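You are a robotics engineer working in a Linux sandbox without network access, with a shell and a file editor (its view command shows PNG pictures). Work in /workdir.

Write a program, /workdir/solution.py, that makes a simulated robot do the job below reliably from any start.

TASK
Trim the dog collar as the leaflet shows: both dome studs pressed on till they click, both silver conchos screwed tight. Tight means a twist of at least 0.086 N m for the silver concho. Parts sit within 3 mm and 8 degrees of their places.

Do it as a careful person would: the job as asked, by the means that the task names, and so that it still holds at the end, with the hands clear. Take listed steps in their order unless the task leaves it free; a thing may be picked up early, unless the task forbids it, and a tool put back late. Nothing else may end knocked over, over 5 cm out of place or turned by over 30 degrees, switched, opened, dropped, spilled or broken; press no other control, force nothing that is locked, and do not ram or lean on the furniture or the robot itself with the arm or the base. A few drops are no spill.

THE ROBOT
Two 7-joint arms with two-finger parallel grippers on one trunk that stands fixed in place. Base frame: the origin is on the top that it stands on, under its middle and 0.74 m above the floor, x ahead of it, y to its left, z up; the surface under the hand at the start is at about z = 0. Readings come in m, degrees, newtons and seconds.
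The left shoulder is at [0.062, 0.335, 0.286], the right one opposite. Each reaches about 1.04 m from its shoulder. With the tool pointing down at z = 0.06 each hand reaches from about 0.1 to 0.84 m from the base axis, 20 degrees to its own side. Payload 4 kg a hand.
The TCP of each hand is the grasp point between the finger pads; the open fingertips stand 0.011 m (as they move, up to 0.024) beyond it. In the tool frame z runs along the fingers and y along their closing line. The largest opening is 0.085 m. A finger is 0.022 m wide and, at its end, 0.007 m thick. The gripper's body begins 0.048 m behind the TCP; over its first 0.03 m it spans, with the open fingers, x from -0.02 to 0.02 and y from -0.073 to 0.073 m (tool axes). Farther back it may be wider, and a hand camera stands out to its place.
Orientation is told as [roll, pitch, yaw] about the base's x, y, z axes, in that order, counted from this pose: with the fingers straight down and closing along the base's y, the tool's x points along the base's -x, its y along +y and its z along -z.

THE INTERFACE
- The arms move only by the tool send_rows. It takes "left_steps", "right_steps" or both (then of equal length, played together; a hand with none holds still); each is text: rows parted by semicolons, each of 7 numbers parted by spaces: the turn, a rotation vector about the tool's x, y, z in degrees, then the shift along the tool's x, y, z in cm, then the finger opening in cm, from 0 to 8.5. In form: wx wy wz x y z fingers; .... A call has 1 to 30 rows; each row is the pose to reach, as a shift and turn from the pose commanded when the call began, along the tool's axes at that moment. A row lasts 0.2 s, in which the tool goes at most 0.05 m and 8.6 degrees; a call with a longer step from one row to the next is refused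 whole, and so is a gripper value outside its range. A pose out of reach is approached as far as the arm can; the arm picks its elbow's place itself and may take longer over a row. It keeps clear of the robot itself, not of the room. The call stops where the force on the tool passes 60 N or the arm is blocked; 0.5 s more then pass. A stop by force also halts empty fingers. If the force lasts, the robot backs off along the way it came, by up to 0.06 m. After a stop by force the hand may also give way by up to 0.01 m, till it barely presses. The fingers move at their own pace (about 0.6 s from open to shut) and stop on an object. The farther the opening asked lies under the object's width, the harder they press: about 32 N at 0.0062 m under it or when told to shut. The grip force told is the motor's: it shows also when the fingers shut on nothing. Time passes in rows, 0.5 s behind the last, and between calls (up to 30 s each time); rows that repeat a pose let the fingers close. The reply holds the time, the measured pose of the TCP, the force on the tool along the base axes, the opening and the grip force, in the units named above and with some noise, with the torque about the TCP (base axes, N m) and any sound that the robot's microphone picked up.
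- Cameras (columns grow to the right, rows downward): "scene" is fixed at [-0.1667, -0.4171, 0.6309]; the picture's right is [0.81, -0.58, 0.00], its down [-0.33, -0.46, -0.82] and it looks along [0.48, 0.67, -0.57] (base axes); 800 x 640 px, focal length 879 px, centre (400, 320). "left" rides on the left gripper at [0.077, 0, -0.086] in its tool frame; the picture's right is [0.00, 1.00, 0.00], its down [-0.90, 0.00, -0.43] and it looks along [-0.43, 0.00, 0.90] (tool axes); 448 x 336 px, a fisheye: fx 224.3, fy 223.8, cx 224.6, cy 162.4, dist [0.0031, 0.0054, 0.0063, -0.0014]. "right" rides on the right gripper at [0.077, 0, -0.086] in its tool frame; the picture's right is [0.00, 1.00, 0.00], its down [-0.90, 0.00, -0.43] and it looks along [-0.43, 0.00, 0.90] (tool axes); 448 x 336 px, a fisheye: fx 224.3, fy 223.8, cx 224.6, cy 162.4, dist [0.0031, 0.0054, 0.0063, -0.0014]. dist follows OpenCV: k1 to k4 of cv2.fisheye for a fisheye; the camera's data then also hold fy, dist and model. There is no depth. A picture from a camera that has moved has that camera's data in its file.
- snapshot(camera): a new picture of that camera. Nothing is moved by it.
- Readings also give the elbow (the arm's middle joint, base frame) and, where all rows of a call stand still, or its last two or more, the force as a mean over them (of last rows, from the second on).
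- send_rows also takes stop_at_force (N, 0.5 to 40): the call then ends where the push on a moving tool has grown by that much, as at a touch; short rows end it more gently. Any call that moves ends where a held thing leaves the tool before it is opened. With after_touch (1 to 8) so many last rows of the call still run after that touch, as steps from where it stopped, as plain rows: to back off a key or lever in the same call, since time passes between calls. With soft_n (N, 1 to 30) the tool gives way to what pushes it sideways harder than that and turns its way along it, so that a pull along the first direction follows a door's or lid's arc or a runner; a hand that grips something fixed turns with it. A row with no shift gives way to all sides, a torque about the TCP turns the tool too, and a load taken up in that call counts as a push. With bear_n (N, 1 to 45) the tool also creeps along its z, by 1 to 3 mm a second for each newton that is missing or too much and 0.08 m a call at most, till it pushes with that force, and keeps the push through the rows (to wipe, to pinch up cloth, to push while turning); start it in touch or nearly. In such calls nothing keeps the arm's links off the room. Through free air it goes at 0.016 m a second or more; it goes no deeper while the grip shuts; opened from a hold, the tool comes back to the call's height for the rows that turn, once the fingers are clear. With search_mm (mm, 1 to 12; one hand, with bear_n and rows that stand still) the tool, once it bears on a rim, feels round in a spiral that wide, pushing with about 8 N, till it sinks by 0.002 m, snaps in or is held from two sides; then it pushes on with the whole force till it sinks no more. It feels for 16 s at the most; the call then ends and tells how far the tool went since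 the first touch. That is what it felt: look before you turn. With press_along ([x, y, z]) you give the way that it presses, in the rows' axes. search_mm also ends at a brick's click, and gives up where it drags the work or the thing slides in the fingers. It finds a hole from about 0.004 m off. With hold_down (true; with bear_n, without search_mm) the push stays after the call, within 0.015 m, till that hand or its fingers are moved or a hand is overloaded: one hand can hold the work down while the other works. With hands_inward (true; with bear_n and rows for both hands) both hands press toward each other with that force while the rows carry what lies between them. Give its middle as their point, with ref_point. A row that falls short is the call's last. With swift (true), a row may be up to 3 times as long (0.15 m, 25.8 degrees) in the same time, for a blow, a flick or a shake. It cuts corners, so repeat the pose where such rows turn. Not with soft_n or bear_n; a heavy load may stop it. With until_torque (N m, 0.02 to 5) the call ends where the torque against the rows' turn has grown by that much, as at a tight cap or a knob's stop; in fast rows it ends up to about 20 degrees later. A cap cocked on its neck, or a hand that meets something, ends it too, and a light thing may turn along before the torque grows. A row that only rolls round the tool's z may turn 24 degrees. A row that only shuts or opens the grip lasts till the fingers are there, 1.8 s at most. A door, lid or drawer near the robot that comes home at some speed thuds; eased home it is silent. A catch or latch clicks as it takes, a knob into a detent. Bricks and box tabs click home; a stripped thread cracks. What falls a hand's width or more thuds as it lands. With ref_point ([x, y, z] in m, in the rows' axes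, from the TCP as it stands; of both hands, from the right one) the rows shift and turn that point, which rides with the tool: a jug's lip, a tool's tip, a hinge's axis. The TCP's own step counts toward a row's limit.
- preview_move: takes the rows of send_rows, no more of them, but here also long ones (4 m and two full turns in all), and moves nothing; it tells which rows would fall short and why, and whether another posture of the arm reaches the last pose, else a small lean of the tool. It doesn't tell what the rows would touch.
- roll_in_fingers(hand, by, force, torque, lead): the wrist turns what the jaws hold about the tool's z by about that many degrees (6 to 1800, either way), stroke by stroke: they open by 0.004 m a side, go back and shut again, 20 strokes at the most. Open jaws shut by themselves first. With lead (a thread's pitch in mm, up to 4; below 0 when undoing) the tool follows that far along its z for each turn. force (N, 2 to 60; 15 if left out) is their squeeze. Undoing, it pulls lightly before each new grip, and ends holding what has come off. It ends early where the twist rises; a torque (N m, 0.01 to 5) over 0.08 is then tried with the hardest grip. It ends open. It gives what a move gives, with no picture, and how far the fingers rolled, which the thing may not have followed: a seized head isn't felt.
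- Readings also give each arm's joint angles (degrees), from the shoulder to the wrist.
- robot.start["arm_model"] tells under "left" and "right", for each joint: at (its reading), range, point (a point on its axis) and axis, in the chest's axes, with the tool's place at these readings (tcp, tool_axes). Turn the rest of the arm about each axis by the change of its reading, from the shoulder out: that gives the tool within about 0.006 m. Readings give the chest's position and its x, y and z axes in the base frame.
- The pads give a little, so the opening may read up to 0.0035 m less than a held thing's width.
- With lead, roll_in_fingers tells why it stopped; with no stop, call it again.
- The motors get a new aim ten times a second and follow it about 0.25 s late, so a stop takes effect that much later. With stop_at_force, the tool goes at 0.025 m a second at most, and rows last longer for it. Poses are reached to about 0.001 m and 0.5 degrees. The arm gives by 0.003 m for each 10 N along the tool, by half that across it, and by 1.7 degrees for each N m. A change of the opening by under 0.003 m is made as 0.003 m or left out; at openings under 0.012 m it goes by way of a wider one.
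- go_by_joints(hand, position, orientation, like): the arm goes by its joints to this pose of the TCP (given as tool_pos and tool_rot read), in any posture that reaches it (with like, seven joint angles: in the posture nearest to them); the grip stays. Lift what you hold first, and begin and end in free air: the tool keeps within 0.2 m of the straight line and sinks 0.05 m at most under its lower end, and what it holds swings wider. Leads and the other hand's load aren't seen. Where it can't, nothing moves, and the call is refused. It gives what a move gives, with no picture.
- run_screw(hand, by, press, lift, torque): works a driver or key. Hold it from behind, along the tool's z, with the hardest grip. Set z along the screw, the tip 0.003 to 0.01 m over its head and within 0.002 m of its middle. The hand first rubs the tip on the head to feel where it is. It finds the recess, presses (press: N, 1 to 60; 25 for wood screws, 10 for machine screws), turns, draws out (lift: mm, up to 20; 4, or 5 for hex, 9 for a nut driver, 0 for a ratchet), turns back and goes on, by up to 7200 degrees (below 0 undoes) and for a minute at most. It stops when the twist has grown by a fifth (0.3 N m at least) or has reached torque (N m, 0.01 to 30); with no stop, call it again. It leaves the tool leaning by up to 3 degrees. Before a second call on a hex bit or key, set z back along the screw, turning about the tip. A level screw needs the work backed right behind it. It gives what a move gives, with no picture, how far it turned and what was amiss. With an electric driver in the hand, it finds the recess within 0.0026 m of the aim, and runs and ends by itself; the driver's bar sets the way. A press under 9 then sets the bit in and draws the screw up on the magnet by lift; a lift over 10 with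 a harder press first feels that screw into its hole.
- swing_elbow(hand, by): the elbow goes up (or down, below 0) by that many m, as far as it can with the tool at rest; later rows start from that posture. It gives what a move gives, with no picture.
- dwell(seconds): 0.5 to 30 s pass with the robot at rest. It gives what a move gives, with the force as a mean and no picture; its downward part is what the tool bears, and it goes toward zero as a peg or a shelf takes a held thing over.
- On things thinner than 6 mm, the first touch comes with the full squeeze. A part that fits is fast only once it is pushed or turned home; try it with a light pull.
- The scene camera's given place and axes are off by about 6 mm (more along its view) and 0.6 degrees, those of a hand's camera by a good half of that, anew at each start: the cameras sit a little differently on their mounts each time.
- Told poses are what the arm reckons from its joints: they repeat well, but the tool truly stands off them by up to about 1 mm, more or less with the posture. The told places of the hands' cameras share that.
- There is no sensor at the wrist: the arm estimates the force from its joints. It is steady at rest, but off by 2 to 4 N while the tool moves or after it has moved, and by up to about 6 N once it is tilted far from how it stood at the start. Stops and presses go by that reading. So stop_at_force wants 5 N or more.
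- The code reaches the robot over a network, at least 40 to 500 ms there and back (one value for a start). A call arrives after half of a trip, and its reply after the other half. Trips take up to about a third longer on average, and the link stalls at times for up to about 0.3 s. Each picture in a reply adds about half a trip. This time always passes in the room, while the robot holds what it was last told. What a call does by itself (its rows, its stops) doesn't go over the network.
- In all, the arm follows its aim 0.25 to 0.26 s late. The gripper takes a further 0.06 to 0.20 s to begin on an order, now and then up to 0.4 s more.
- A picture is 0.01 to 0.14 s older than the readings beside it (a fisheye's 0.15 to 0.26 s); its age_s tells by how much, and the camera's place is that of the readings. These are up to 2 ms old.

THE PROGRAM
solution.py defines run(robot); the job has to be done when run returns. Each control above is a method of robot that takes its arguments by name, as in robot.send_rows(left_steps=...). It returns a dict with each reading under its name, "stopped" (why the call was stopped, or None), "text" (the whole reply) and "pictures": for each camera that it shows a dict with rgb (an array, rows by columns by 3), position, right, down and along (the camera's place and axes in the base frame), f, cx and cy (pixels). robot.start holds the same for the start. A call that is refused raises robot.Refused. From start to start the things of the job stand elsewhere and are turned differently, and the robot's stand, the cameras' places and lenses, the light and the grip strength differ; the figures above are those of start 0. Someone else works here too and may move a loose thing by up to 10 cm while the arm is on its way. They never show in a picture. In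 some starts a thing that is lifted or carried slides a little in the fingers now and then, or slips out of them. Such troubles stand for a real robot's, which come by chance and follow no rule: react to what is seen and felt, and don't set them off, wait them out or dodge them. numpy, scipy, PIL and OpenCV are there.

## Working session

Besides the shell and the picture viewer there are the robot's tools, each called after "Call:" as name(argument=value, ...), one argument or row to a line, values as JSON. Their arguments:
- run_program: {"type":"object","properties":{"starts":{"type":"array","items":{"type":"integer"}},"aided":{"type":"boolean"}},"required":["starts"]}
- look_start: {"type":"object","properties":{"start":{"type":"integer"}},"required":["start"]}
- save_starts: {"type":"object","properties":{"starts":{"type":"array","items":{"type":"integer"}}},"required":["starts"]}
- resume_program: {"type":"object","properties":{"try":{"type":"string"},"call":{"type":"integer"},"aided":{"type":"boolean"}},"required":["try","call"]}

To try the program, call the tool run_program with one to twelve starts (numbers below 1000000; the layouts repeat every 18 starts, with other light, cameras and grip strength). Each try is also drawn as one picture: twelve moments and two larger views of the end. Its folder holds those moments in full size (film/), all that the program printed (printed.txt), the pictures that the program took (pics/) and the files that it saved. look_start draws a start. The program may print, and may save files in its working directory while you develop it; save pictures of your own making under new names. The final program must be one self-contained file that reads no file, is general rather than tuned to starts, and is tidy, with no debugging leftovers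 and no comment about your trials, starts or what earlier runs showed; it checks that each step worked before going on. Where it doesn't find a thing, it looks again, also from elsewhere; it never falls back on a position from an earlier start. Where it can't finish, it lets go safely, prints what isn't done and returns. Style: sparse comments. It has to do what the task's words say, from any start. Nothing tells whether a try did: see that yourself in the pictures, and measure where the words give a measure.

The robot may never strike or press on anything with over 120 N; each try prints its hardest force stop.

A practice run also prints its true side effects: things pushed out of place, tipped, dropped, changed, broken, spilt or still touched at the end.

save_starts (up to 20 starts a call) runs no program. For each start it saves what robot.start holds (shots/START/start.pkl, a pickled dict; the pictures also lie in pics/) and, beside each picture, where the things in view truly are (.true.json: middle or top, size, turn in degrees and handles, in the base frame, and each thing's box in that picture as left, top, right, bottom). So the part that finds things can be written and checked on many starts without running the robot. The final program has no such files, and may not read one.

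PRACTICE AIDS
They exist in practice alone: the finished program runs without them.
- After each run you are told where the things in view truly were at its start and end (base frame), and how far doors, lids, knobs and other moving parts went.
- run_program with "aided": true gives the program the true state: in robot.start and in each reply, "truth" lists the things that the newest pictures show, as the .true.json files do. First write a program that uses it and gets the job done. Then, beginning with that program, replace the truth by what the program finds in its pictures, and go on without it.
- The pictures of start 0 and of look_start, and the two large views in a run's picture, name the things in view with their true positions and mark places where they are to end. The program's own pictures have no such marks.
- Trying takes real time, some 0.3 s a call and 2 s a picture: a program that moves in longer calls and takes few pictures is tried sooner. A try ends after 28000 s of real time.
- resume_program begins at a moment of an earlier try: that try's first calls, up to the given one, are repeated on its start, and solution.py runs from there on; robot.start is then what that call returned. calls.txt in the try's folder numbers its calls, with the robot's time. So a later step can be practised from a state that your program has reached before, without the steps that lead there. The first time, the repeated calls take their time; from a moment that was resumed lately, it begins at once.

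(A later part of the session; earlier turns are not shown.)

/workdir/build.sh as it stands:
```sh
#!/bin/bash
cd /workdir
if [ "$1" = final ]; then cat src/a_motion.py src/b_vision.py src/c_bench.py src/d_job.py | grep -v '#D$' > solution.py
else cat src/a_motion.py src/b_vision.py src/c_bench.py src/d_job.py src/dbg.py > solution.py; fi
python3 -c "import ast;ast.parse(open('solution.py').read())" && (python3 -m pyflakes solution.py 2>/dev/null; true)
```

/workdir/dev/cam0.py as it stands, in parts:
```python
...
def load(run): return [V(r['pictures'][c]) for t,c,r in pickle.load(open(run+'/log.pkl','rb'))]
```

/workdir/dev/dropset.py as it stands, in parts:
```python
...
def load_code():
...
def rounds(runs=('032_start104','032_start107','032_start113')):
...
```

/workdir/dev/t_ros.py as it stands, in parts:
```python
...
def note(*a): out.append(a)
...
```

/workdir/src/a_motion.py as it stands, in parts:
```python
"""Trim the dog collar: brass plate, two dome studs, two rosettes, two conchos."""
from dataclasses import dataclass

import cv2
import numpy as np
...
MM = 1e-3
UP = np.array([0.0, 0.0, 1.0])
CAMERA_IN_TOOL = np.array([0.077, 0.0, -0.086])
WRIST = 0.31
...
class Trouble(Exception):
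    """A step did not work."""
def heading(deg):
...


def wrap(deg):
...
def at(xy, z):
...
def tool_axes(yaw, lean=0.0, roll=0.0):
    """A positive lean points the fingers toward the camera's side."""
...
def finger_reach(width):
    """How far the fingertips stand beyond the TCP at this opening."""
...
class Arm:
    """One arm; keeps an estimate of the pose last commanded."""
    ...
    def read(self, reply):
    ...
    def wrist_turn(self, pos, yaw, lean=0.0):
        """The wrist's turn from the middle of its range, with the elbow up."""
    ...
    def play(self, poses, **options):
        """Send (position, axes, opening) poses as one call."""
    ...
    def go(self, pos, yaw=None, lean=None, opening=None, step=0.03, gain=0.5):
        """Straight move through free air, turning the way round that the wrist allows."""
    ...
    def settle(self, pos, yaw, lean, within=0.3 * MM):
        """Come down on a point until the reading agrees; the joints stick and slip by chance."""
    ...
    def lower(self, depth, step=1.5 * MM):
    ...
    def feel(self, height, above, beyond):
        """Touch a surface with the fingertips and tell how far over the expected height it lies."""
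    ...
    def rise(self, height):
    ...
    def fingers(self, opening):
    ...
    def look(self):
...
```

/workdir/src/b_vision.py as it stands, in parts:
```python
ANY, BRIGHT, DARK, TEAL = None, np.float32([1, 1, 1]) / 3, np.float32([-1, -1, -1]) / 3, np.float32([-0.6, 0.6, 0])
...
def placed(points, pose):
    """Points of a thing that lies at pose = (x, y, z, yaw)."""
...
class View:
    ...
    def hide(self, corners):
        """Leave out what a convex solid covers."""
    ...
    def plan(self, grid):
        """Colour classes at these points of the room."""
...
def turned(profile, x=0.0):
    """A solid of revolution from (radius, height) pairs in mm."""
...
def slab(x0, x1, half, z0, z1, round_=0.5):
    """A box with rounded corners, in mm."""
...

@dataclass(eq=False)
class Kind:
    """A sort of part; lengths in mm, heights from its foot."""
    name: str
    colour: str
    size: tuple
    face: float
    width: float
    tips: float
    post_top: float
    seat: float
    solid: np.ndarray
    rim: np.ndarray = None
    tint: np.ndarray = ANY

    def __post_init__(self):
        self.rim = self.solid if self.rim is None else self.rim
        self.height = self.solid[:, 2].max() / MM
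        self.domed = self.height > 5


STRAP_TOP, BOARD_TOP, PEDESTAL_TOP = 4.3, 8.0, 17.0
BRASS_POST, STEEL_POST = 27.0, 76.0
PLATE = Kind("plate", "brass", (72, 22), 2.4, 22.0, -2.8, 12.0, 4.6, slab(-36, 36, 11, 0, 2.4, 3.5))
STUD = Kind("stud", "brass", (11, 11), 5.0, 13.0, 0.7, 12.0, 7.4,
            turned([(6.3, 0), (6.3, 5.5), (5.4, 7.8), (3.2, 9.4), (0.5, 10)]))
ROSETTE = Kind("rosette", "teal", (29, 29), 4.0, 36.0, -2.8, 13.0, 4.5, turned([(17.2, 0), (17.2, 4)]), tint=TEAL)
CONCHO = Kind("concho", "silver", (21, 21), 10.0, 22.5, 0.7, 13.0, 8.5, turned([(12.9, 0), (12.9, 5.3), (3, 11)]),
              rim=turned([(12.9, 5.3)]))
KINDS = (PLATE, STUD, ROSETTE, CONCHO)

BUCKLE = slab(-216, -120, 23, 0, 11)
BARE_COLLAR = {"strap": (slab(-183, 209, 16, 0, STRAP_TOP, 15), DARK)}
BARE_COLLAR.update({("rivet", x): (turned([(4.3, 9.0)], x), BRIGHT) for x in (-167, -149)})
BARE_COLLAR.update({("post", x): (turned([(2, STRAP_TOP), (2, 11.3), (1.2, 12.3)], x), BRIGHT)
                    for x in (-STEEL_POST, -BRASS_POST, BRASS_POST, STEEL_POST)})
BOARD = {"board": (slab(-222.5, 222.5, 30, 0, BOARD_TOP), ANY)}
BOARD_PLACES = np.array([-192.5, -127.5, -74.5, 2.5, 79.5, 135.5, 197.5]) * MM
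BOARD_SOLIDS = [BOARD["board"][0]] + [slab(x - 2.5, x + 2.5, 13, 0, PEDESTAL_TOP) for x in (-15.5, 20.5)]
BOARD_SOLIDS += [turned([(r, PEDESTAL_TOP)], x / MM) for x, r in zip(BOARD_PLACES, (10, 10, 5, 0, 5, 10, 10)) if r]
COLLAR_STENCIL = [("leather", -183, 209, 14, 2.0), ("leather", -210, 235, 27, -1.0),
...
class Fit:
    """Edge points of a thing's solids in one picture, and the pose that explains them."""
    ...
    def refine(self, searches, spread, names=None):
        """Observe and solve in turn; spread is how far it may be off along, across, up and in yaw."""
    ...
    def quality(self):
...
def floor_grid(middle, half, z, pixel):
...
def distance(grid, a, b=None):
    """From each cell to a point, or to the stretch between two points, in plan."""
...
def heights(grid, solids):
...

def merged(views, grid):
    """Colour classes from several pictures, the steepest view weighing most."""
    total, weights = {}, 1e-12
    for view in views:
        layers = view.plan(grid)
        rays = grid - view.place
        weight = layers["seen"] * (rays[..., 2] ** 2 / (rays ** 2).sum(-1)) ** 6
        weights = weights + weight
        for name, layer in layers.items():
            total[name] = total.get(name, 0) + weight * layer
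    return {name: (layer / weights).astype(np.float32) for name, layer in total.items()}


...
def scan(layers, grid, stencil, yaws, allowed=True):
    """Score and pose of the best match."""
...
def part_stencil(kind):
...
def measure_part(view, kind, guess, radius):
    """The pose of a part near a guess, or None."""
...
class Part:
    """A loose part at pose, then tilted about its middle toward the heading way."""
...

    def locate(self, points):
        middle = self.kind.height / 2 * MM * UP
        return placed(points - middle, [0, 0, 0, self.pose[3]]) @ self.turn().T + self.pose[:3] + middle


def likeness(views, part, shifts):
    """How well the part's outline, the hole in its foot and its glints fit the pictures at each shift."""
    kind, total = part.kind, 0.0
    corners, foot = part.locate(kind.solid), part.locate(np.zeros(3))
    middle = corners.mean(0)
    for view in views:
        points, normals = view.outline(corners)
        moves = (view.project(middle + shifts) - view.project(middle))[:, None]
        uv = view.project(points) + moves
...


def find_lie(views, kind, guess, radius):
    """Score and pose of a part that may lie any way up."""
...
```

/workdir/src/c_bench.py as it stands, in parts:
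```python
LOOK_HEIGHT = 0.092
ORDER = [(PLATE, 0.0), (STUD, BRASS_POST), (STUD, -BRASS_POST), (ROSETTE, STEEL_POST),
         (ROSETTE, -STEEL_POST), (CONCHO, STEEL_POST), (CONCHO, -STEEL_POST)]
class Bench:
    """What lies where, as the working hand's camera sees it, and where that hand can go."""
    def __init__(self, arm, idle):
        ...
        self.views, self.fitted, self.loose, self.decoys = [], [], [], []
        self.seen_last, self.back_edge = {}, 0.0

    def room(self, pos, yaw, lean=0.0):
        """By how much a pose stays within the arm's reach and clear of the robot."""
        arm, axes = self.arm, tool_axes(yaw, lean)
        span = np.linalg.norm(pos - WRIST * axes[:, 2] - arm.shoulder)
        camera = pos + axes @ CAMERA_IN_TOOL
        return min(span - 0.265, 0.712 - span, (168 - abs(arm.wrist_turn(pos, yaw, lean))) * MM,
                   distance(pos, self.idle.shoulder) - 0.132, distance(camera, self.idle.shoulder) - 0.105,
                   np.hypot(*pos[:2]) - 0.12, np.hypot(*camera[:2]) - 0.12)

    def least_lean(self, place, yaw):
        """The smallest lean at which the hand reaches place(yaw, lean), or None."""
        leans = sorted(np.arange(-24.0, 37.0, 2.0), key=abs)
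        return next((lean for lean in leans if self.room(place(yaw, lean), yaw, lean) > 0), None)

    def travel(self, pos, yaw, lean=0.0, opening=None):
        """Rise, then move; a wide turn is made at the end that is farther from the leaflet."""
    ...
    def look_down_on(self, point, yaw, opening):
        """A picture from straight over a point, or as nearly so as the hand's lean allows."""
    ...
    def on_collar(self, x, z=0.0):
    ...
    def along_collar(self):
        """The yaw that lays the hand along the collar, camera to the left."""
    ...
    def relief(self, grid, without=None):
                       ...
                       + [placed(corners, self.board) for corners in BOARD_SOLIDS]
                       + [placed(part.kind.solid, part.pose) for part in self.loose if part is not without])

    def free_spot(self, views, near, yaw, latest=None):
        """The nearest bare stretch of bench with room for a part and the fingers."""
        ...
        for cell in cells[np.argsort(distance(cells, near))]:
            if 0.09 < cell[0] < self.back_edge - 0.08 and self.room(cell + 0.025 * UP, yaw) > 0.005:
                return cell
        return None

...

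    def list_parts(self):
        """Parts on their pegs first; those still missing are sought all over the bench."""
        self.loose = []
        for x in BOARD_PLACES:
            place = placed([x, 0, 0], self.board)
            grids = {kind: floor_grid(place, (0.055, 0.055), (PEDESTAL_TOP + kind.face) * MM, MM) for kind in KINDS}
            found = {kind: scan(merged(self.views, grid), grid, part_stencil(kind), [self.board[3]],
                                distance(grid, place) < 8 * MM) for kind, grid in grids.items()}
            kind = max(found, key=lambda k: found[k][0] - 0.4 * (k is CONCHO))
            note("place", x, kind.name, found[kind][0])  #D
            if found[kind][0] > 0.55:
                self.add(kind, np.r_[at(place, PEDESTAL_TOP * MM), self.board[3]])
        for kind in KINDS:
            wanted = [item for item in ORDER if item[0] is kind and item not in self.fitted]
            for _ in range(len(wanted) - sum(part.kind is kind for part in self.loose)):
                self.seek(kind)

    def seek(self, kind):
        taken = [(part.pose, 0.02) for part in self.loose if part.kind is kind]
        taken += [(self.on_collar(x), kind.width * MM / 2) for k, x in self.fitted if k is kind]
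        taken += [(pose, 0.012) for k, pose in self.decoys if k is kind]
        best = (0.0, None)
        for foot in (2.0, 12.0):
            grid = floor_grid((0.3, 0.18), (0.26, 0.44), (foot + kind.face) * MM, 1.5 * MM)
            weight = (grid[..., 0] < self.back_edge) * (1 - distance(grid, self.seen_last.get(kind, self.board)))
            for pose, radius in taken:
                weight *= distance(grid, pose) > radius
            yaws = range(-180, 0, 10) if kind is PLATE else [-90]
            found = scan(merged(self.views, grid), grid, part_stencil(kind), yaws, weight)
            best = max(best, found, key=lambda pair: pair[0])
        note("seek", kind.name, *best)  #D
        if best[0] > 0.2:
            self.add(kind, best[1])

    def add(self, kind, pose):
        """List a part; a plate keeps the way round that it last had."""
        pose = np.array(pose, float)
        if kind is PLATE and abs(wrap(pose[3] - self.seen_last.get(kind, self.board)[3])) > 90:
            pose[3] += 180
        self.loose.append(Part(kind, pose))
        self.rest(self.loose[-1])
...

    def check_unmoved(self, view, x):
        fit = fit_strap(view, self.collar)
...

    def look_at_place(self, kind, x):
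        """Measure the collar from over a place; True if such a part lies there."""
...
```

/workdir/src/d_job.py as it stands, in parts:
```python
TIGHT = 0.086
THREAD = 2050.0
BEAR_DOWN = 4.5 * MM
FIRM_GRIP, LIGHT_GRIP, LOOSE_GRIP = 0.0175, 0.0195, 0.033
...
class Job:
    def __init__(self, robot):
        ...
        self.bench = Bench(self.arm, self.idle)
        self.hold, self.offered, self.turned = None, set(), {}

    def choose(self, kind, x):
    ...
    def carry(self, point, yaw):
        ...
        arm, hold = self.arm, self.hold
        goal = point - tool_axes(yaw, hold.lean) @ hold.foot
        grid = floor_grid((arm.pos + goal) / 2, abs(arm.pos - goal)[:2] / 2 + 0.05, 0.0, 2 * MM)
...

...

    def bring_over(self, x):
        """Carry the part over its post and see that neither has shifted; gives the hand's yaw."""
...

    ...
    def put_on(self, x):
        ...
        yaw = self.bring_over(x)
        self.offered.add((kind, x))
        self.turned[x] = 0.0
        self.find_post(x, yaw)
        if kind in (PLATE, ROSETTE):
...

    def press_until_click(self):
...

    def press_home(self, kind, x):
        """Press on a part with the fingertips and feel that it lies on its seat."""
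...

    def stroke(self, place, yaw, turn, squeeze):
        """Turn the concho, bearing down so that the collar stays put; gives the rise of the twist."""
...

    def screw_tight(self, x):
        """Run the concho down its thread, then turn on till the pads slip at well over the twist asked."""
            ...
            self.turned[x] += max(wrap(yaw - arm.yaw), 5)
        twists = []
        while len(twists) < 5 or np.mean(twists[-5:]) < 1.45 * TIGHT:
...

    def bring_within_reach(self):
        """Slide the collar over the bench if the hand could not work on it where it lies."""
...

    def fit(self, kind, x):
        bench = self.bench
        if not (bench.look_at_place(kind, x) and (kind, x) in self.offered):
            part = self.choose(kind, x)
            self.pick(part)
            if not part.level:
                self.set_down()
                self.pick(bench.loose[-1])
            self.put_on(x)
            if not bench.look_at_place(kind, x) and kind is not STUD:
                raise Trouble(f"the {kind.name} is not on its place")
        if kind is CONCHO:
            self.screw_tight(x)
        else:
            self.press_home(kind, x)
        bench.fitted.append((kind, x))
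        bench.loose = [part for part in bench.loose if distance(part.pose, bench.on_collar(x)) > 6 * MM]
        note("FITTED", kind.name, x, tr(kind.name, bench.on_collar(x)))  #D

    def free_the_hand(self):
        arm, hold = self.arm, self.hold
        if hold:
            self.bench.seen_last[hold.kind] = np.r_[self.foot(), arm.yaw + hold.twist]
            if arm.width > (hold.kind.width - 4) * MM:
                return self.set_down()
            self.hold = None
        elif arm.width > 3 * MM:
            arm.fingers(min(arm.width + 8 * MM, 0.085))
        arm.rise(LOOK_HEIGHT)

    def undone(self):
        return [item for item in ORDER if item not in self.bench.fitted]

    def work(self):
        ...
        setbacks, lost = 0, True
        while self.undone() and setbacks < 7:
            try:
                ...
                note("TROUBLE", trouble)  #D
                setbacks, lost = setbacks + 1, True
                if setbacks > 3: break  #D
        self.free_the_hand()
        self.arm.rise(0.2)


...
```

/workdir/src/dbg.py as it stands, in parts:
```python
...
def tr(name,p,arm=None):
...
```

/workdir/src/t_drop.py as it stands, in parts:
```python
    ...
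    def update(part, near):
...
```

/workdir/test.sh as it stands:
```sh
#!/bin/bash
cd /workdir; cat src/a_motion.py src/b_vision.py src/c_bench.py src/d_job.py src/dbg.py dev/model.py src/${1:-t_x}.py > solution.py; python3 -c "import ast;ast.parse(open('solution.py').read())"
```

```bash
cd /workdir && python3 - <<'E'
p='src/b_vision.py'; s=open(p).read()
s=s.replace('''    """A sort of part; lengths in mm, heights from its foot."""
    name: str
    colour: str
    size: tuple
    face: float
    width: float
    tips: float
''','''    """A sort of part, in mm; the heights of its face, its wall and the gripping fingertips count from its foot."""
    name: str
    colour: str
    size: tuple
    width: float
    face: float
    wall: float
    tips: float
''')
a=s.index('PLATE = Kind('); b=s.index('KINDS = ')
s=s[:a]+'''PLATE = Kind("plate", "brass", (72, 22), 22.0, 2.4, 2.4, -2.8, 12.0, 4.6, slab(-36, 36, 11, 0, 2.4, 3.5))
STUD = Kind("stud", "brass", (11, 11), 13.0, 5.0, 5.5, 0.7, 12.0, 7.4,
            turned([(6.3, 0), (6.3, 5.5), (5.4, 7.8), (3.2, 9.4), (0.5, 10)]))
ROSETTE = Kind("rosette", "teal", (29, 29), 36.0, 4.0, 4.0, -2.8, 13.0, 4.5, turned([(17.2, 0), (17.2, 4)]), tint=TEAL)
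CONCHO = Kind("concho", "silver", (19, 19), 22.5, 10.0, 5.3, 0.7, 13.0, 8.5,
              turned([(12.9, 0), (12.9, 5.3), (3, 11)]), rim=turned([(12.9, 5.3)]))
'''+s[b:]
s=s.replace('''    def locate(self, points):
''','''    def corners(self):
        return self.locate(self.kind.solid)

    def locate(self, points):
''')
s=s.replace("corners, foot = part.locate(kind.solid), part.locate(np.zeros(3))","corners, foot = part.corners(), part.locate(np.zeros(3))")
open(p,'w').write(s)

p='src/c_bench.py'; s=open(p).read()
s=s.replace('''        self.seen_last, self.back_edge = {}, 0.0
''','''        self.seen_last, self.back_edge, self.in_doubt = {}, 0.0, None
''')
a=s.index('    def room('); b=s.index('    def least_lean')
s=s[:a]+'''    def room(self, pos, yaw, lean=0.0):
        """By how much a pose stays within the arm's reach and clear of the robot and the leaflet."""
        arm, axes = self.arm, tool_axes(yaw, lean)
        wrist, camera = pos - WRIST * axes[:, 2], pos + axes @ CAMERA_IN_TOOL
        span = np.linalg.norm(wrist - arm.shoulder)
        to_leaflet = lambda point: self.back_edge + 0.5 * (point[2] - 0.1) - point[0]
        return min(span - 0.265, 0.712 - span, (168 - abs(arm.wrist_turn(pos, yaw, lean))) * MM,
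                   distance(pos, self.idle.shoulder) - 0.132, distance(camera, self.idle.shoulder) - 0.105,
                   np.hypot(*pos[:2]) - 0.12, np.hypot(*camera[:2]) - 0.12,
                   to_leaflet(camera) - 0.025, to_leaflet(wrist) - 0.06)

'''+s[b:]
s=s.replace('''    def least_lean(self, place, yaw):
        """The smallest lean at which the hand reaches place(yaw, lean), or None."""
        leans = sorted(np.arange(-24.0, 37.0, 2.0), key=abs)
''','''    def least_lean(self, place, yaw, wanted=0.0):
        """The lean nearest to the wanted one at which the hand reaches place(yaw, lean), or None."""
        leans = sorted(np.arange(-30.0, 37.0, 2.0), key=lambda lean: abs(lean - wanted))
''')
s=s.replace("+ [placed(part.kind.solid, part.pose) for part in self.loose if part is not without])","+ [part.corners() for part in self.loose if part is not without])")
s=s.replace("def free_spot(self, views, near, yaw, latest=None):","def free_spot(self, views, near, yaw, lean=0.0, latest=None):")
s=s.replace('''            if 0.09 < cell[0] < self.back_edge - 0.08 and self.room(cell + 0.025 * UP, yaw) > 0.005:
''','''            if 0.09 < cell[0] < self.back_edge - 0.08 and cell[1] > self.board[1] - 0.14 and all(
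                    self.room(cell + 0.025 * UP, yaw, each) > 0.015 for each in (0.0, lean)):
''')
a=s.index('    def list_parts('); b=s.index('    def check_unmoved')
s=s[:a]+'''    def list_parts(self):
        """Parts on their pegs first; those still missing are sought all over the bench."""
        self.loose = []
        for x in BOARD_PLACES:
            place = placed([x, 0, PEDESTAL_TOP * MM], self.board)
            grids = {kind: floor_grid(place, (0.055, 0.055), place[2] + kind.face * MM, MM) for kind in KINDS}
            scores = {kind: scan(merged(self.views, grid), grid, part_stencil(kind), [self.board[3]],
                                 distance(grid, place) < 6 * MM)[0] for kind, grid in grids.items()}
            kind = max(scores, key=scores.get)
            note("place", x, kind.name, np.round(list(scores.values()), 2).tolist())  #D
            if scores[kind] > 0.4:
                self.add(kind, np.r_[place, self.board[3]]).on_peg = kind is not self.in_doubt
        for kind in KINDS:
            wanted = [item for item in ORDER if item[0] is kind and item not in self.fitted]
            for _ in range(len(wanted) - sum(part.kind is kind for part in self.loose)):
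                self.seek(kind)

    def seek(self, kind):
        """List the likeliest place of a part; where its colour tells nothing, the one where it was lost."""
        taken = [(part.pose, None, 0.015) for part in self.loose if part.kind is kind]
        taken += [(self.on_collar(x), None, kind.width * MM) for k, x in self.fitted if k is kind]
        taken += [(pose, None, 0.012) for k, pose in self.decoys if k is kind]
        alike = [(self.on_collar(-205), self.on_collar(-145), 0.023)] * kind.domed
        alike += [(self.on_collar(-30), self.on_collar(30), 0.017)] * (kind is STUD)
        best, near = (0.0, None), self.seen_last.get(kind, self.board)
        for foot in (2.0, 12.0):
            grid = floor_grid((0.3, self.board[1] + 0.08), (0.26, 0.36), (foot + kind.face) * MM, 1.5 * MM)
            weight = (grid[..., 0] < self.back_edge) * (grid[..., 1] > self.board[1] - 0.24) * (1 - distance(grid, near))
            for a, b, radius in taken + alike:
                weight *= distance(grid, a, b) > radius
            yaws = range(-180, 0, 10) if kind is PLATE else [-90]
            found = scan(merged(self.views, grid, 2), grid, part_stencil(kind), yaws, weight)
            best = max(best, found, key=lambda pair: pair[0])
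        note("seek", kind.name, *best)  #D
        places = [best[1]] * int(best[0] > 0.12) + [near]
        places += [np.r_[self.on_collar(x), self.collar[3]] for x in (0, BRASS_POST, -BRASS_POST) if kind is STUD]
        for pose in places:
            if all(distance(pose, a) > radius for a, _, radius in taken):
                return self.add(kind, pose)
        return None

    def add(self, kind, pose):
        """List a part; a plate keeps the way round that it last had."""
        part = Part(kind, np.array(pose, float))
        if kind is PLATE and abs(wrap(pose[3] - self.seen_last.get(kind, self.board)[3])) > 90:
            part.pose[3] += 180
        part.pose[2] = np.median(self.ground(part))
        self.loose.append(part)
        return part

    def ground(self, part):
        """The heights of what lies under a part."""
        if distance(placed(BOARD_PLACES[:, None] * [1, 0, 0], self.board), part.pose).min() < 3 * MM:
            return np.array([PEDESTAL_TOP * MM])
        grid = floor_grid(part.pose, (0.04, 0.04), 0.0, MM)
        return self.relief(grid, part)[heights(grid, [part.corners()]) > 0]

    def is_fitted(self, kind, pose):
        return any(k is kind and distance(pose, self.on_collar(x)) < 6 * MM for k, x in self.fitted)

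    def study(self, part):
        """See from several sides how a stray part lies."""
        kind, radius = part.kind, 0.018
        self.arm.robot.tag = "study " + kind.name  #D
        views = [self.look_down_on(part.pose[:3], -90.0, 0.05)]
        grid = floor_grid(part.pose, (0.08, 0.08), part.pose[2] + kind.face * MM, MM)
        yaws = part.pose[3] + np.arange(-20, 21) if kind is PLATE else [part.pose[3]]
        score, pose = scan(views[0].plan(grid), grid, part_stencil(kind), yaws, distance(grid, part.pose) < 0.016)
        if score > 0.4:
            part.pose, radius = np.r_[at(pose, part.pose[2]), pose[3]], 0.01
        place = lambda yaw, lean: at(part.pose[:3] - 0.03 * heading(yaw), 0.058)
        stands = [(yaw, self.least_lean(place, yaw)) for yaw in range(-160, 41, 25)]
        stands = [(yaw, lean) for yaw, lean in stands if lean is not None and abs(lean) < 15]
        for yaw, lean in stands[:1] + stands[1:-1][len(stands) // 2 - 1:][:1] + stands[1:][-1:]:
            self.arm.go(place(yaw, lean), yaw, lean)
            views.append(self.arm.look())
        fit, found = find_lie(views, kind, part.pose, radius)
        note("study", kind.name, len(views), score, fit, found.pose, found.tilt, found.way, tr(kind.name, found.pose))  #D
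        if fit < (0.36 if kind is STUD else 0.24) or self.is_fitted(kind, found.pose):
            self.decoys.append((kind, part.pose))
            raise Trouble(f"the {kind.name} is not where it seemed to be")
        part.pose, part.tilt, part.way = found.pose, found.tilt, found.way
        self.loose = [other for other in self.loose if other is part or distance(other.pose, part.pose) > 0.008]
        ground = self.ground(part)
        nearest = ground[np.argmin(abs(ground - part.pose[2]))]
        if np.ptp(ground) < MM and part.tilt < (35 if kind.domed else 12) or (
                part.tilt == 0 and abs(nearest - part.pose[2]) < 2 * MM):
            part.pose[2], part.tilt = nearest, 0.0
        elif part.tilt == 0:
            part.tilt = 1.0
        self.seen_last[kind] = part.pose

    def examine(self, part, yaw, opening):
        """Measure an upright part from straight above."""
        kind = part.kind
        self.arm.robot.tag = "look " + kind.name  #D
        view = self.look_down_on(part.pose[:3], yaw, opening)
        pose = measure_part(view, kind, part.pose, (8 if part.on_peg else 2) * MM)
        if pose is not None and distance(pose, part.pose) < (4 if part.on_peg else 2) * MM:
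            part.pose = self.seen_last[kind] = pose
        elif part.on_peg:
            raise Trouble(f"the {kind.name} is not on its peg")

'''+s[b:]
open(p,'w').write(s)

p='src/b_vision.py'; s=open(p).read()
s=s.replace('''def merged(views, grid):''','''def merged(views, grid, power=6):''').replace('''.sum(-1)) ** 6
''','''.sum(-1)) ** power
''')
open(p,'w').write(s)

p='src/d_job.py'; s=open(p).read()
a=s.index('@dataclass'); b=s.index('    def bring_over')
s=s[:a]+'''@dataclass
class Grip:
    """Where the hand takes a part; righting is the change of lean that would then stand it up."""
    place: np.ndarray
    yaw: float
    lean: float
    width: float
    righting: float
    grounded: bool


@dataclass
class Hold:
    """A part in the fingers: the middle of its foot and its corners in the tool's axes, its yaw from the tool's."""
    kind: Kind
    grip: Grip
    foot: np.ndarray
    corners: np.ndarray
    twist: float


class Job:
    def __init__(self, robot):
        self.arm, self.idle = Arm(robot, "right"), Arm(robot, "left")
        self.bench = Bench(self.arm, self.idle)
        self.hold, self.offered, self.turned = None, set(), {}
        self.missed_grips, self.dice = 0, np.random.default_rng(0)

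    def choose(self, kind, x):
        """The loose part that lies on the same side as its place."""
        parts = [part for part in self.bench.loose if part.kind is kind]
        if not parts:
            self.bench.decoys.clear()
            raise Trouble(f"no {kind.name} is to be seen")
        side = np.sign(self.bench.on_collar(x)[1] - self.bench.collar[1])
        return max(parts, key=lambda part: side * part.pose[1])

    def ways_to_grip(self, part):
        """Cost, yaw and width of each way; a plate may also be taken by its ends."""
        bench, kind = self.bench, part.kind
        if kind is PLATE:
            best = part.pose[3] + bench.along_collar() - bench.collar[3]
            return [(0.0, best, 22.0), (0.5, best + 180, 22.0), (4.0, best + 90, 72.0), (4.0, best - 90, 72.0)]
        best = part.way + 180 if kind.domed and part.tilt % 180 > 10 else bench.board[3]
        return [(abs(turn) / 90, best + turn, kind.width) for turn in range(-165, 181, 15)]

    def plan_grip(self, part):
        """The grip at which both fingers get well down beside a part; after a miss, some other good one."""
        bench, kind, axis = self.bench, part.kind, part.turn()[:, 2]
        grid = floor_grid(part.pose, (0.06, 0.06), 0.0, 0.5 * MM)
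        relief, wall = bench.relief(grid, part), part.locate(kind.wall / 2 * MM * UP)
        grid, relief, plans = grid[relief > 0], relief[relief > 0], []
        shifts = (0,) if part.on_peg else (0, 6, -6, 12, -12) if kind is PLATE else (0, 4, -4, 7, -7)
        for cost, yaw, width in self.ways_to_grip(part):
            slant = abs(axis @ heading(yaw + 90))
            righting = np.degrees(np.arctan2(1e-6 - axis @ heading(yaw), axis[2])) * kind.domed
            wanted_lean = -np.clip(righting - 75, 0, 30)
            low_side = wall[2] - slant * width / 2 * MM
            wanted = low_side - 5 * MM if part.tilt else part.pose[2] + kind.tips * MM
            for shift in shifts if slant < 0.3 or not kind.domed else ():
                middle = wall + (shift - 0.15 * wanted_lean) * MM * heading(yaw)
                along, across = (abs((grid - middle) @ heading(yaw + a)) / MM - half for a, half in ((0, 12), (90, width / 2)))
                floor = relief[(along < 0) & (across > 0) & (across < 14.5)].max(initial=0.0)
                tips = max(wanted, floor)
                place = lambda yaw, lean: (at(middle, max(tips, floor + 0.011 * abs(np.sin(np.radians(lean)))))
                                           - finger_reach(width * MM) * tool_axes(yaw, lean)[:, 2])
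                lean = bench.least_lean(place, yaw, wanted_lean)
                if lean is not None and tips < low_side + (kind.wall / 2 - 1) * MM:
                    grip = Grip(place(yaw, lean), wrap(yaw), lean, width, righting, floor > low_side - 2.5 * MM)
                    flaws = (tips - wanted) / MM + 8 * slant + 0.15 * abs(shift) + 0.1 * abs(lean - wanted_lean)
                    plans.append((cost + flaws + 5 * (righting < -45) + self.dice.normal(0, self.missed_grips), grip))
        if not plans:
            raise Trouble(f"the {kind.name} cannot be gripped where it lies")
        return min(plans, key=lambda plan: plan[0])[1]

    def pick(self, part):
        arm, bench, kind = self.arm, self.bench, part.kind
        if not part.tilt:
            bench.examine(part, self.plan_grip(part).yaw, (kind.width + 13) * MM)
        grip = self.plan_grip(part)
        bench.travel(at(grip.place, LOOK_HEIGHT), grip.yaw, grip.lean, (grip.width + 13) * MM)
        arm.go(at(grip.place, 0.066))
        arm.robot.tag = "hover " + kind.name  #D
        solids = {"part": (part.corners() - part.pose[:3], kind.tint)}
        check = Fit(arm.look(), solids, np.r_[part.pose[:3], 0.0]).refine((6, 2, 0), [10 * MM, 10 * MM, 0.0, 0.0])
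        note("hover", grip.yaw, grip.lean, grip.width, grip.righting, grip.grounded, check.quality(), (check.pose - part.pose)[:2])  #D
        if check.quality() < 0.45 or distance(check.pose, part.pose) > (3 if part.on_peg else 6) * MM:
            raise Trouble(f"the {kind.name} has been moved")
        arm.settle(grip.place + 4 * MM * UP, grip.yaw, grip.lean, 0.4 * MM)
        arm.fingers(min((grip.width + 7) * MM, arm.opening) if grip.width > 60 else arm.opening)
        arm.lower(arm.pos[2] - grip.place[2] + 2.5 * MM * grip.grounded)
        arm.fingers((grip.width + 5) * MM)
        held = (np.vstack([part.pose[:3], part.corners()]) - arm.pos) @ arm.axes
        arm.fingers(0.0)
        note("grip", held[0], arm.width, arm.grip, arm.pos - grip.place)  #D
        if abs(arm.width - grip.width * MM) > 2 * MM:
            self.missed_grips += 1
            raise Trouble(f"the {kind.name} is not in the fingers")
        self.hold = Hold(kind, grip, held[0] * [1, 0, 1], held[1:], part.pose[3] - grip.yaw)
        self.missed_grips = 0
        bench.loose.remove(part)
        arm.lower(-0.005 - 2.5 * MM * grip.grounded)

    def foot(self):
        return self.arm.pos + self.arm.axes @ self.hold.foot

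    def lowest(self):
        return min(self.arm.tips(), self.arm.pos[2] + (self.hold.corners @ self.arm.axes[2]).min())

    def carry(self, point, yaw):
        """Bring the held part over a point, just clear of what stands on the way."""
        arm, hold = self.arm, self.hold
        goal = point - tool_axes(yaw, hold.grip.lean) @ hold.foot
        grid = floor_grid((arm.pos + goal) / 2, abs(arm.pos - goal)[:2] / 2 + 0.06, 0.0, 2 * MM)
        highest = max(self.bench.relief(grid)[distance(grid, self.foot(), point) < 0.055].max(), 0.02)
        height = arm.pos[2] + highest + 4 * MM - self.lowest()
        self.bench.travel(at(goal, max(height, arm.pos[2])), yaw, hold.grip.lean)

    def let_go(self, margin=6.0):
        width, self.hold = self.hold.grip.width, None
        self.arm.fingers((width + margin) * MM)
        self.arm.lower(-0.012)
        self.arm.rise(LOOK_HEIGHT)

    def set_down(self):
        """Lay the held part on the bare bench, as nearly upright as the hand can lean."""
        arm, bench, hold = self.arm, self.bench, self.hold
        arm.rise(arm.pos[2] + 0.025 - self.lowest())
        arm.robot.tag = "spot"  #D
        view = arm.look()
        view.hide(arm.pos + hold.corners @ arm.axes.T)
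        upright = np.clip(hold.grip.lean + hold.grip.righting * (hold.grip.righting > 10), -10, 55)
        yaws = (-65.0, -90.0, -45.0) if hold.kind.domed else (arm.yaw, wrap(-90.0 - hold.twist))
        for lean, yaw in product((upright, 0.8 * upright, 0.0), yaws):
            spot = bench.free_spot(bench.views, self.foot(), yaw + hold.twist * (hold.kind is PLATE), lean, view)
            if spot is not None:
                self.carry(spot, yaw)
                arm.go(at(spot - tool_axes(yaw, lean) @ hold.foot, arm.pos[2]), yaw, lean)
                break
        floor = bench.relief(floor_grid(self.foot(), (0.025, 0.025), 0.0, MM)).max()
        arm.lower(self.lowest() - floor - 3 * MM, step=4 * MM)
        arm.lower(self.lowest() - floor - MM)
        note("set down", spot, yaw, lean, self.foot(), arm.tips(), self.lowest())  #D
        bench.seen_last[hold.kind] = np.r_[self.foot(), arm.yaw + hold.twist]
        self.let_go(8.0)
        return bench.add(hold.kind, bench.seen_last[hold.kind])

    def take(self, kind, x):
        """Get a part upright into the fingers; False if it turns out to sit on its screw already."""
        part = self.choose(kind, x)
        for _ in range(5):
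            if not part.on_peg:
                self.bench.study(part)
            if kind is CONCHO and part.tilt < 30 and distance(part.pose, self.bench.on_collar(x)) < 2.5 * MM:
                return False
            self.offered.add((kind, x))
            self.pick(part)
            if not part.tilt and self.hold.grip.width == kind.width:
                return True
            part = self.set_down()
        raise Trouble(f"the {kind.name} does not stay upright")

'''+s[b:]
s=s.replace("hold.lean","hold.grip.lean")
s=s.replace('''        self.offered.add((kind, x))
        self.turned[x] = 0.0
        self.find_post''','''        self.turned[x] = 0.0
        self.find_post''')
a=s.index('    def press_home'); b=s.index('    def stroke(')
s=s[:a]+'''    def feel_top(self, kind, x):
        """How far a part stands proud of its seat, as the fingertips feel it."""
        self.bench.travel(at(self.bench.on_collar(x), LOOK_HEIGHT), self.bench.along_collar(), 0.0, 0.013 * (kind is ROSETTE))
        return self.arm.feel((kind.seat + kind.height) * MM, 0.011, 0.003)

    def press_home(self, kind, x):
        """Press on a part with the fingertips and feel that it lies on its seat."""
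        arm = self.arm
        proud, clicked = self.feel_top(kind, x), False
        note("home", kind.name, proud * 1e3)  #D
        if kind is STUD and -2 * MM < proud < 3.5 * MM:
            clicked = self.press_until_click()
            arm.rise(arm.pos[2] + 0.01)
            proud = arm.feel((kind.seat + kind.height) * MM, 0.008, 0.003)
            note("home", kind.name, proud * 1e3)  #D
        arm.rise(LOOK_HEIGHT)
        if not -2 * MM < proud < (0.9 if kind is STUD and not clicked else 1.5) * MM:
            self.offered.discard((kind, x))
            raise Trouble(f"the {kind.name} does not lie on its seat")

'''+s[b:]
a=s.index('        twists = []'); b=s.index('    def bring_within_reach')
s=s[:a]+'''        twists, tight = [], False
        while not tight and len(twists) < 20:
            turn, start = 30 + 6 * (len(twists) % 5), yaw - (span - 54) * (len(twists) % 2)
            twists.append(self.stroke(place, start, turn, FIRM_GRIP if len(twists) < 10 else 0.0))
            tight = len(twists) >= 5 and np.mean(twists[-5:]) > 1.45 * TIGHT
        proud = self.feel_top(CONCHO, x)
        note("screwed", np.round(twists, 2).tolist(), proud * 1e3)  #D
        arm.rise(LOOK_HEIGHT)
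        if not tight or abs(proud) > 1.5 * MM:
            self.turned[x] = max(THREAD - 360 * (proud + 0.5 * MM) / PITCH, 0.0)
            raise Trouble("the concho is not tight")

'''+s[b:]
s=s.replace("THREAD = 2050.0\n","THREAD, PITCH = 2050.0, 0.8 * MM\n").replace("set(), {}\n","set(), {STEEL_POST: 0.0, -STEEL_POST: 0.0}\n")
a=s.index('    def fit(self'); b=s.index('    def undone')
s=s[:a]+'''    def fit(self, kind, x):
        bench = self.bench
        if not (bench.look_at_place(kind, x) and (kind, x) in self.offered) and self.take(kind, x):
            self.put_on(x)
            if not bench.look_at_place(kind, x) and kind is not STUD:
                raise Trouble(f"the {kind.name} is not on its place")
        if kind is CONCHO:
            self.screw_tight(x)
        else:
            self.press_home(kind, x)
        bench.fitted.append((kind, x))
        note("FITTED", kind.name, x, tr(kind.name, bench.on_collar(x)))  #D
        bench.loose = [part for part in bench.loose if part.on_peg or distance(part.pose, bench.on_collar(x)) > 0.02]

    def free_the_hand(self):
        """Put down what is still held, but leave a concho on its screw, and lift the hand."""
        arm, hold = self.arm, self.hold
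        if hold:
            self.bench.seen_last[hold.kind] = np.r_[self.foot(), arm.yaw + hold.twist]
            on_screw = hold.kind is CONCHO and min(
                np.linalg.norm(self.foot() - self.bench.on_collar(x, 12.0)) for x in self.turned) < 3 * MM
            if arm.width > (hold.grip.width - 4) * MM and not on_screw:
                self.set_down()
                return
        self.hold = None
        for opening in (arm.opening, min(arm.width + 8 * MM, 0.085)):
            arm.play([(arm.pos + 0.7 * MM * UP, arm.aim_axes, opening)] * 2)
        arm.rise(LOOK_HEIGHT)

'''+s[b:]
s=s.replace('''                setbacks, lost = setbacks + 1, True
''','''                setbacks, lost = setbacks + 1, True
                self.bench.in_doubt = self.undone()[0][0] if self.bench.views else None
''')
s=s.replace("setbacks < 7","setbacks < 12").replace("if setbacks > 3: break  #D","if setbacks > 4: break  #D")
open(p,'w').write(s)
p='src/a_motion.py'; s=open(p).read()
s=s.replace("from dataclasses import dataclass\n","from dataclasses import dataclass\nfrom itertools import product\n")
open(p,'w').write(s)
E
./build.sh; cat > dev/t_list.py <<'E'
from dropset import *
import re,glob,os
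S=load_code(); globals().update({k:v for k,v in S.__dict__.items() if not k.startswith('__')})
N=[]; S.note=lambda *a:N.append(a)
def bench(vs,collar,board):
    b=Bench(None,None); b.views=vs; b.collar=collar; b.board=board; b.back_edge=board[0]+.08; return b
for d in sorted(glob.glob('/workdir/runs/02[6-9]*')+glob.glob('/workdir/runs/03[12]*')):
    l=[l for l in open(d+'/notes.txt') if ' mount ' in l]
    if not l: continue
    n=int(re.search(r' v(\d+)',l[0]).group(1)); A=[np.array(list(map(float,a.split()))) for a in re.findall(r'\[([^\]]*)\]',l[0])]
    V=pickle.load(open(d+'/views.pkl','rb'))
    if len(V)<n+2: continue
    for v in V[:n+1]: v['mount']=V[n+1]['mount']; v['offset']=V[n+1]['offset']
    b=bench([view(S,v) for v in V[:n+1]],A[2]*[MM,MM,MM,1],A[3]*[MM,MM,MM,1]); N.clear(); b.list_parts()
    print(os.path.basename(d),' '.join(f"{a[2][:2]}{max(a[3]):.2f}/{sorted(a[3])[-2]:.2f}" for a in N if a[0]=='place'),[a[1:3] for a in N if a[0]=='seek'])
E
cd dev; python3 t_list.py
```

```text
026_start2 ro0.92/0.00 co0.65/0.00 st0.88/0.07 pl0.99/0.00 st0.91/0.08 ro0.91/0.00 co1.72/0.00 []
026_start3 ro0.92/0.00 co0.86/0.00 st0.89/0.08 pl0.99/0.00 st0.88/0.08 ro0.92/0.00 co1.23/0.00 []
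026_start4 ro0.93/0.00 co1.00/0.00 st0.89/0.08 pl0.98/0.00 st0.90/0.09 ro0.94/0.00 co2.17/0.00 []
026_start5 ro0.92/0.00 co1.02/0.00 st0.90/0.09 pl0.98/0.00 st0.90/0.07 ro0.92/0.00 co1.73/0.00 []
027_start1 ro0.93/-0.00 co1.01/0.00 st0.93/0.07 pl0.99/0.00 st0.91/0.07 ro0.91/0.00 co0.73/0.00 []
027_start16 ro0.93/0.00 co1.12/0.00 st0.65/0.07 pl0.89/0.00 st0.59/0.07 ro0.84/0.00 co0.90/0.00 []
027_start2 ro0.92/0.00 co0.65/0.00 st0.88/0.07 pl0.99/0.00 st0.91/0.08 ro0.91/0.00 co1.72/0.00 []
027_start3 ro0.93/0.00 co0.96/0.00 st0.90/0.08 pl0.99/0.00 st0.88/0.08 ro0.92/0.00 co1.25/0.00 []
028_start16 ro0.94/0.00 co1.10/0.00 st0.91/0.08 pl0.99/0.00 st0.88/0.07 ro0.91/0.00 co0.93/0.00 []
028_start2 ro0.92/0.00 co0.68/0.00 st0.88/0.07 pl0.99/0.00 st0.92/0.08 ro0.91/-0.00 co1.72/0.00 []
028_start6 ro0.93/0.00 co0.95/0.00 st0.89/0.09 pl0.98/0.00 st0.91/0.07 ro0.93/0.00 co2.09/0.00 []
028_start7 ro0.92/0.00 co0.63/0.00 st0.91/0.09 pl0.99/0.00 st0.90/0.07 ro0.91/0.00 co1.34/0.00 []
029_start13 ro0.92/0.00 co0.70/0.00 st0.91/0.08 pl0.99/0.00 st0.90/0.07 ro0.92/0.00 co1.97/0.00 []
029_start6 ro0.92/0.00 co1.00/0.00 st0.91/0.09 pl0.98/0.00 st0.92/0.08 ro0.93/0.00 co2.11/0.00 []
031_start13 ro0.92/0.00 co0.73/0.00 st0.90/0.08 pl0.99/0.00 st0.90/0.07 ro0.91/0.00 co1.82/0.00 []
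031_start6 ro0.92/0.00 co0.99/0.00 st0.89/0.08 pl0.98/0.00 st0.92/0.08 ro0.93/0.00 co2.20/0.00 []Traceback (most recent call last):
  File "/workdir/dev/t_list.py", line 14, in <module>
    b=bench([view(S,v) for v in V[:n+1]],A[2]*[MM,MM,MM,1],A[3]*[MM,MM,MM,1]); N.clear(); b.list_parts()
                                                                                          ~~~~~~~~~~~~^^
  File "<string>", line 851, in list_parts
  File "<string>", line 858, in seek
TypeError: can't multiply sequence by non-int of type 'numpy.bool'
```

```bash
cd /workdir && sed -i 's/self.domed = self.height > 5/self.domed = bool(self.height > 5)/' src/b_vision.py && sed -i 's/if scores\[kind\] > 0.4:/if scores[kind] > 0.3:/' src/c_bench.py && cat > dev/t_list2.py <<'E'
from dropset import *
S=load_code(); globals().update({k:v for k,v in S.__dict__.items() if not k.startswith('__')})
N=[]; S.note=lambda *a:N.append(a)
for run,k,R,V in rounds():
    if not R['items']: continue
    b=Bench(None,None); b.views=[view(S,V[i]) for i in R['views']]
    c,bo=R['truth']['dog collar'],R['truth']['peg board']
    b.collar=np.r_[at(c['centre'],0)+.0035*heading(c['yaw']),c['yaw']]; b.board=np.r_[at(bo['centre'],0),bo['yaw']]; b.back_edge=R['back_edge']; N.clear(); b.list_parts()
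    for kind in (STUD,CONCHO,ROSETTE,PLATE): b.seek(kind)
    out=[]
    for a in N:
        if a[0]=='seek' and a[3] is not None:
            d=min([distance(np.array(t['centre']),a[3]) for n,t,_ in R['items'] if n==a[1]],default=1)
            out.append(f"{a[1][:2]}{a[2]:.2f}"+(f"/{d*1e3:.0f}" if d<.02 else f"X({a[3][0]*1e3:.0f},{a[3][1]*1e3:.0f})"))
    print(run[-3:],k,[a[2] for a in N if a[0]=='place' and max(a[3])>.3],*out)
E
cd dev; time python3 t_list2.py
```

```text
104 0 [] pl0.79/1 st0.72/0 st0.63/1 ro0.86/0 ro0.77/1 co0.72/5 co0.51/7 st0.06X(288,213) co0.35/14 ro0.39/15 pl0.61/15
104 2 [] pl0.86/1 st0.74/1 st0.72/1 ro0.74/1 ro0.54/3 co0.86/3 co0.18/17 st0.05X(291,238) co0.17/6 ro0.31/18 pl0.64/16
107 0 [] pl0.78/1 st0.82/1 st0.67/1 ro0.86/1 ro0.79/1 co1.09/3 co0.42/2 st0.07X(274,281) co0.26/15 ro0.40/14 pl0.58/16
107 1 [] pl0.36/2 st0.81/1 st0.68/2 ro0.78/1 ro0.47/4 co0.79/4 co0.64/3 st0.33X(254,-63) co0.18/17 ro0.36/16 pl0.22X(302,-31)
113 0 [] pl0.63/1 st0.63/1 st0.43/1 ro0.80/1 ro0.72/2 co0.75/4 co0.66/3 st0.07X(297,308) co0.22X(234,104) ro0.42/15 pl0.49/15
113 1 [] pl0.83/2 st0.74/2 st0.67/2 ro0.77/0 ro0.69/1 co0.77/6 co0.74/4 st0.10X(288,142) co0.23/13 ro0.39/15 pl0.61/15
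113 2 [] pl0.79/1 st0.67/1 st0.51/2 ro0.85/1 ro0.73/2 co0.77/4 co0.68/5 st0.06X(298,141) co0.19/20 ro0.31/16 pl0.59/14
113 3 [] pl0.84/1 st0.63/1 st0.04X(296,81) ro0.84/1 ro0.74/1 co0.78/3 co0.74/6 st0.04X(296,81) co0.21/19 ro0.32/16 pl0.63/15
real	0m47.998s
user	0m50.521s
sys	0m1.697s
```

```bash
cd /workdir && python3 - <<'E'
p='src/c_bench.py'; s=open(p).read()
a=s.index('        taken = [(part.pose, None'); b=s.index('        alike = [')
s=s[:a]+'''        taken = [part.pose for part in self.loose if part.kind is kind] + [p for k, p in self.decoys if k is kind]
        taken += [self.on_collar(x) for k, x in self.fitted if k is kind]
'''+s[b:]
s=s.replace("for a, b, radius in taken + alike:","for a, b, radius in [(pose, None, kind.width * MM) for pose in taken] + alike:")
s=s.replace("if all(distance(pose, a) > radius for a, _, radius in taken):","if all(distance(pose, other) > kind.width * MM for other in taken):")
open(p,'w').write(s)
E
cat > src/t_fault.py <<'E'

_carry, _bring = Job.carry, Job.bring_over
FAULT = dict(rng=None, n={})
def bring(self, x):
    arm, bench, hold = self.arm, self.bench, self.hold
    if FAULT['rng'] is None: FAULT['rng'] = np.random.default_rng(int(bench.collar[0] * 1e7))
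    rng, key = FAULT['rng'], (hold.kind.name, x)
    FAULT['n'][key] = FAULT['n'].get(key, 0) + 1
    if FAULT['n'][key] == 1 and rng.random() < P_DROP[hold.kind.name]:
        f = rng.choice([rng.uniform(0, 1), rng.uniform(0, 1), rng.uniform(0.1, .45), 1.0])
        point = self.foot() + f * (bench.on_collar(x) - self.foot()) + rng.normal(0, .002, 3)
        self.carry(point, arm.yaw if f < .9 or hold.kind is not PLATE else wrap(bench.collar[3] - hold.twist))
        lean = rng.choice([0, 50, 62]) if hold.kind.domed and .1 < f < .9 else 0
        pos = at(point - tool_axes(-90., lean) @ hold.foot, arm.pos[2] + .004)
        if lean and bench.room(pos, -90., lean) > 0 and point[1] > bench.board[1] - .14: arm.go(pos, -90., lean)
        arm.fingers((hold.grip.width + 10) * MM); arm.fingers(0.0)
        note('INJECT', key, f, lean, self.foot())
        arm.rise(.07); arm.go(arm.aim, lean=0.)
        raise Trouble('injected')
    return _bring(self, x)
Job.bring_over = bring
P_DROP = dict(plate=1, stud=1, rosette=.6, concho=1)
Job.screw_tight = lambda self, x: note('top', self.feel_top(CONCHO, x) * 1e3)
E
./test.sh t_fault
```

```text
(no output)
```

Call:
run_program(
  starts=[9,10],
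  aided=true,
)

```text
start 9: the program ran to its end; ended at 1074 s after 673 calls; force stops 0; side effects: none; picture: runs/033_start9/film.png
truly, at the start (base frame, m): dog collar middle [0.191, 0.037, 0.006], turned -112.0 degrees; brass plate middle [0.376, 0.077, 0.018], turned -92.0 degrees; leather rosette middle [0.382, 0.272, 0.019], turned -92.0 degrees; leather rosette middle [0.373, -0.056, 0.019], turned -92.0 degrees; silver concho middle [0.38, 0.207, 0.022], turned 88.0 degrees; dome stud middle [0.379, 0.154, 0.022], turned 88.0 degrees; silver concho middle [0.371, -0.118, 0.022], turned 88.0 degrees; dome stud middle [0.374, 0.0, 0.022], turned 88.0 degrees; collar leaflet middle [0.571, 0.018, 0.133], turned -90.0 degrees; peg board middle [0.376, 0.08, 0.01], turned -92.0 degrees; leather ring middle [0.33, -0.24, 0.006], turned -90.0 degrees; leather ring middle [0.26, -0.24, 0.006], turned -90.0 degrees; maul head middle [0.42, -0.295, 0.031], turned -90.0 degrees; leather ring middle [0.33, -0.31, 0.006], turned -90.0 degrees; leather ring middle [0.26, -0.31, 0.006], turned -90.0 degrees
truly, at the end (base frame, m): dog collar middle [0.193, 0.037, 0.006], turned -112.0 degrees; brass plate middle [0.191, 0.034, 0.006], turned -112.0 degrees; leather rosette middle [0.22, 0.105, 0.007], turned -113.0 degrees; leather rosette middle [0.162, -0.036, 0.007], turned -23.0 degrees; silver concho middle [0.22, 0.104, 0.018], turned 80.0 degrees; dome stud middle [0.202, 0.059, 0.013], turned -8.0 degrees; silver concho middle [0.162, -0.036, 0.018], turned 88.0 degrees; dome stud middle [0.181, 0.009, 0.013], turned 44.0 degrees; peg board middle [0.377, 0.08, 0.01], turned -92.0 degrees; collar leaflet middle [0.572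, 0.018, 0.133], turned -90.0 degrees; leather ring middle [0.26, -0.24, 0.006], turned -90.0 degrees; leather ring middle [0.33, -0.24, 0.006], turned -90.0 degrees
Looking again: injected
Looking again: injected
Looking again: injected
Looking again: injected
Looking again: injected
Looking again: injected
The collar is trimmed.

start 10: the program ran to its end; ended at 1031 s after 590 calls; force stops 0; side effects: none; picture: runs/033_start10/film.png
truly, at the start (base frame, m): dog collar middle [0.237, 0.083, 0.006], turned -73.0 degrees; brass plate middle [0.376, 0.191, 0.018], turned -91.0 degrees; leather rosette middle [0.379, 0.386, 0.019], turned -91.0 degrees; leather rosette middle [0.374, 0.058, 0.019], turned -91.0 degrees; silver concho middle [0.378, 0.321, 0.022], turned 89.0 degrees; dome stud middle [0.377, 0.268, 0.022], turned 89.0 degrees; silver concho middle [0.373, -0.004, 0.022], turned 89.0 degrees; dome stud middle [0.375, 0.114, 0.022], turned 89.0 degrees; collar leaflet middle [0.559, 0.205, 0.133], turned -92.0 degrees; peg board middle [0.376, 0.194, 0.01], turned -91.0 degrees; leather ring middle [0.33, -0.24, 0.006], turned -90.0 degrees; leather ring middle [0.26, -0.24, 0.006], turned -90.0 degrees; maul head middle [0.42, -0.295, 0.031], turned -90.0 degrees
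truly, at the end (base frame, m): dog collar middle [0.237, 0.084, 0.006], turned -73.0 degrees; brass plate middle [0.238, 0.081, 0.006], turned -73.0 degrees; leather rosette middle [0.364, 0.364, 0.015], turned -91.0 degrees; leather rosette middle [0.26, 0.008, 0.007], turned -73.0 degrees; silver concho middle [0.378, 0.321, 0.022], turned 89.0 degrees; dome stud middle [0.231, 0.107, 0.013], turned 139.0 degrees; silver concho middle [0.373, -0.004, 0.022], turned 89.0 degrees; dome stud middle [0.246, 0.055, 0.013], turned 117.0 degrees; peg board middle [0.376, 0.194, 0.01], turned -91.0 degrees; collar leaflet middle [0.559, 0.205, 0.133], turned -92.0 degrees
Looking again: injected
Looking again: injected
Looking again: injected
Looking again: injected
Looking again: the right arm fell short (out of reach)
Looking again: the right arm fell short (out of reach)
Looking again: the right arm fell short (out of reach)
Looking again: the right arm fell short (out of reach)
Not done: rosette, concho, concho
```

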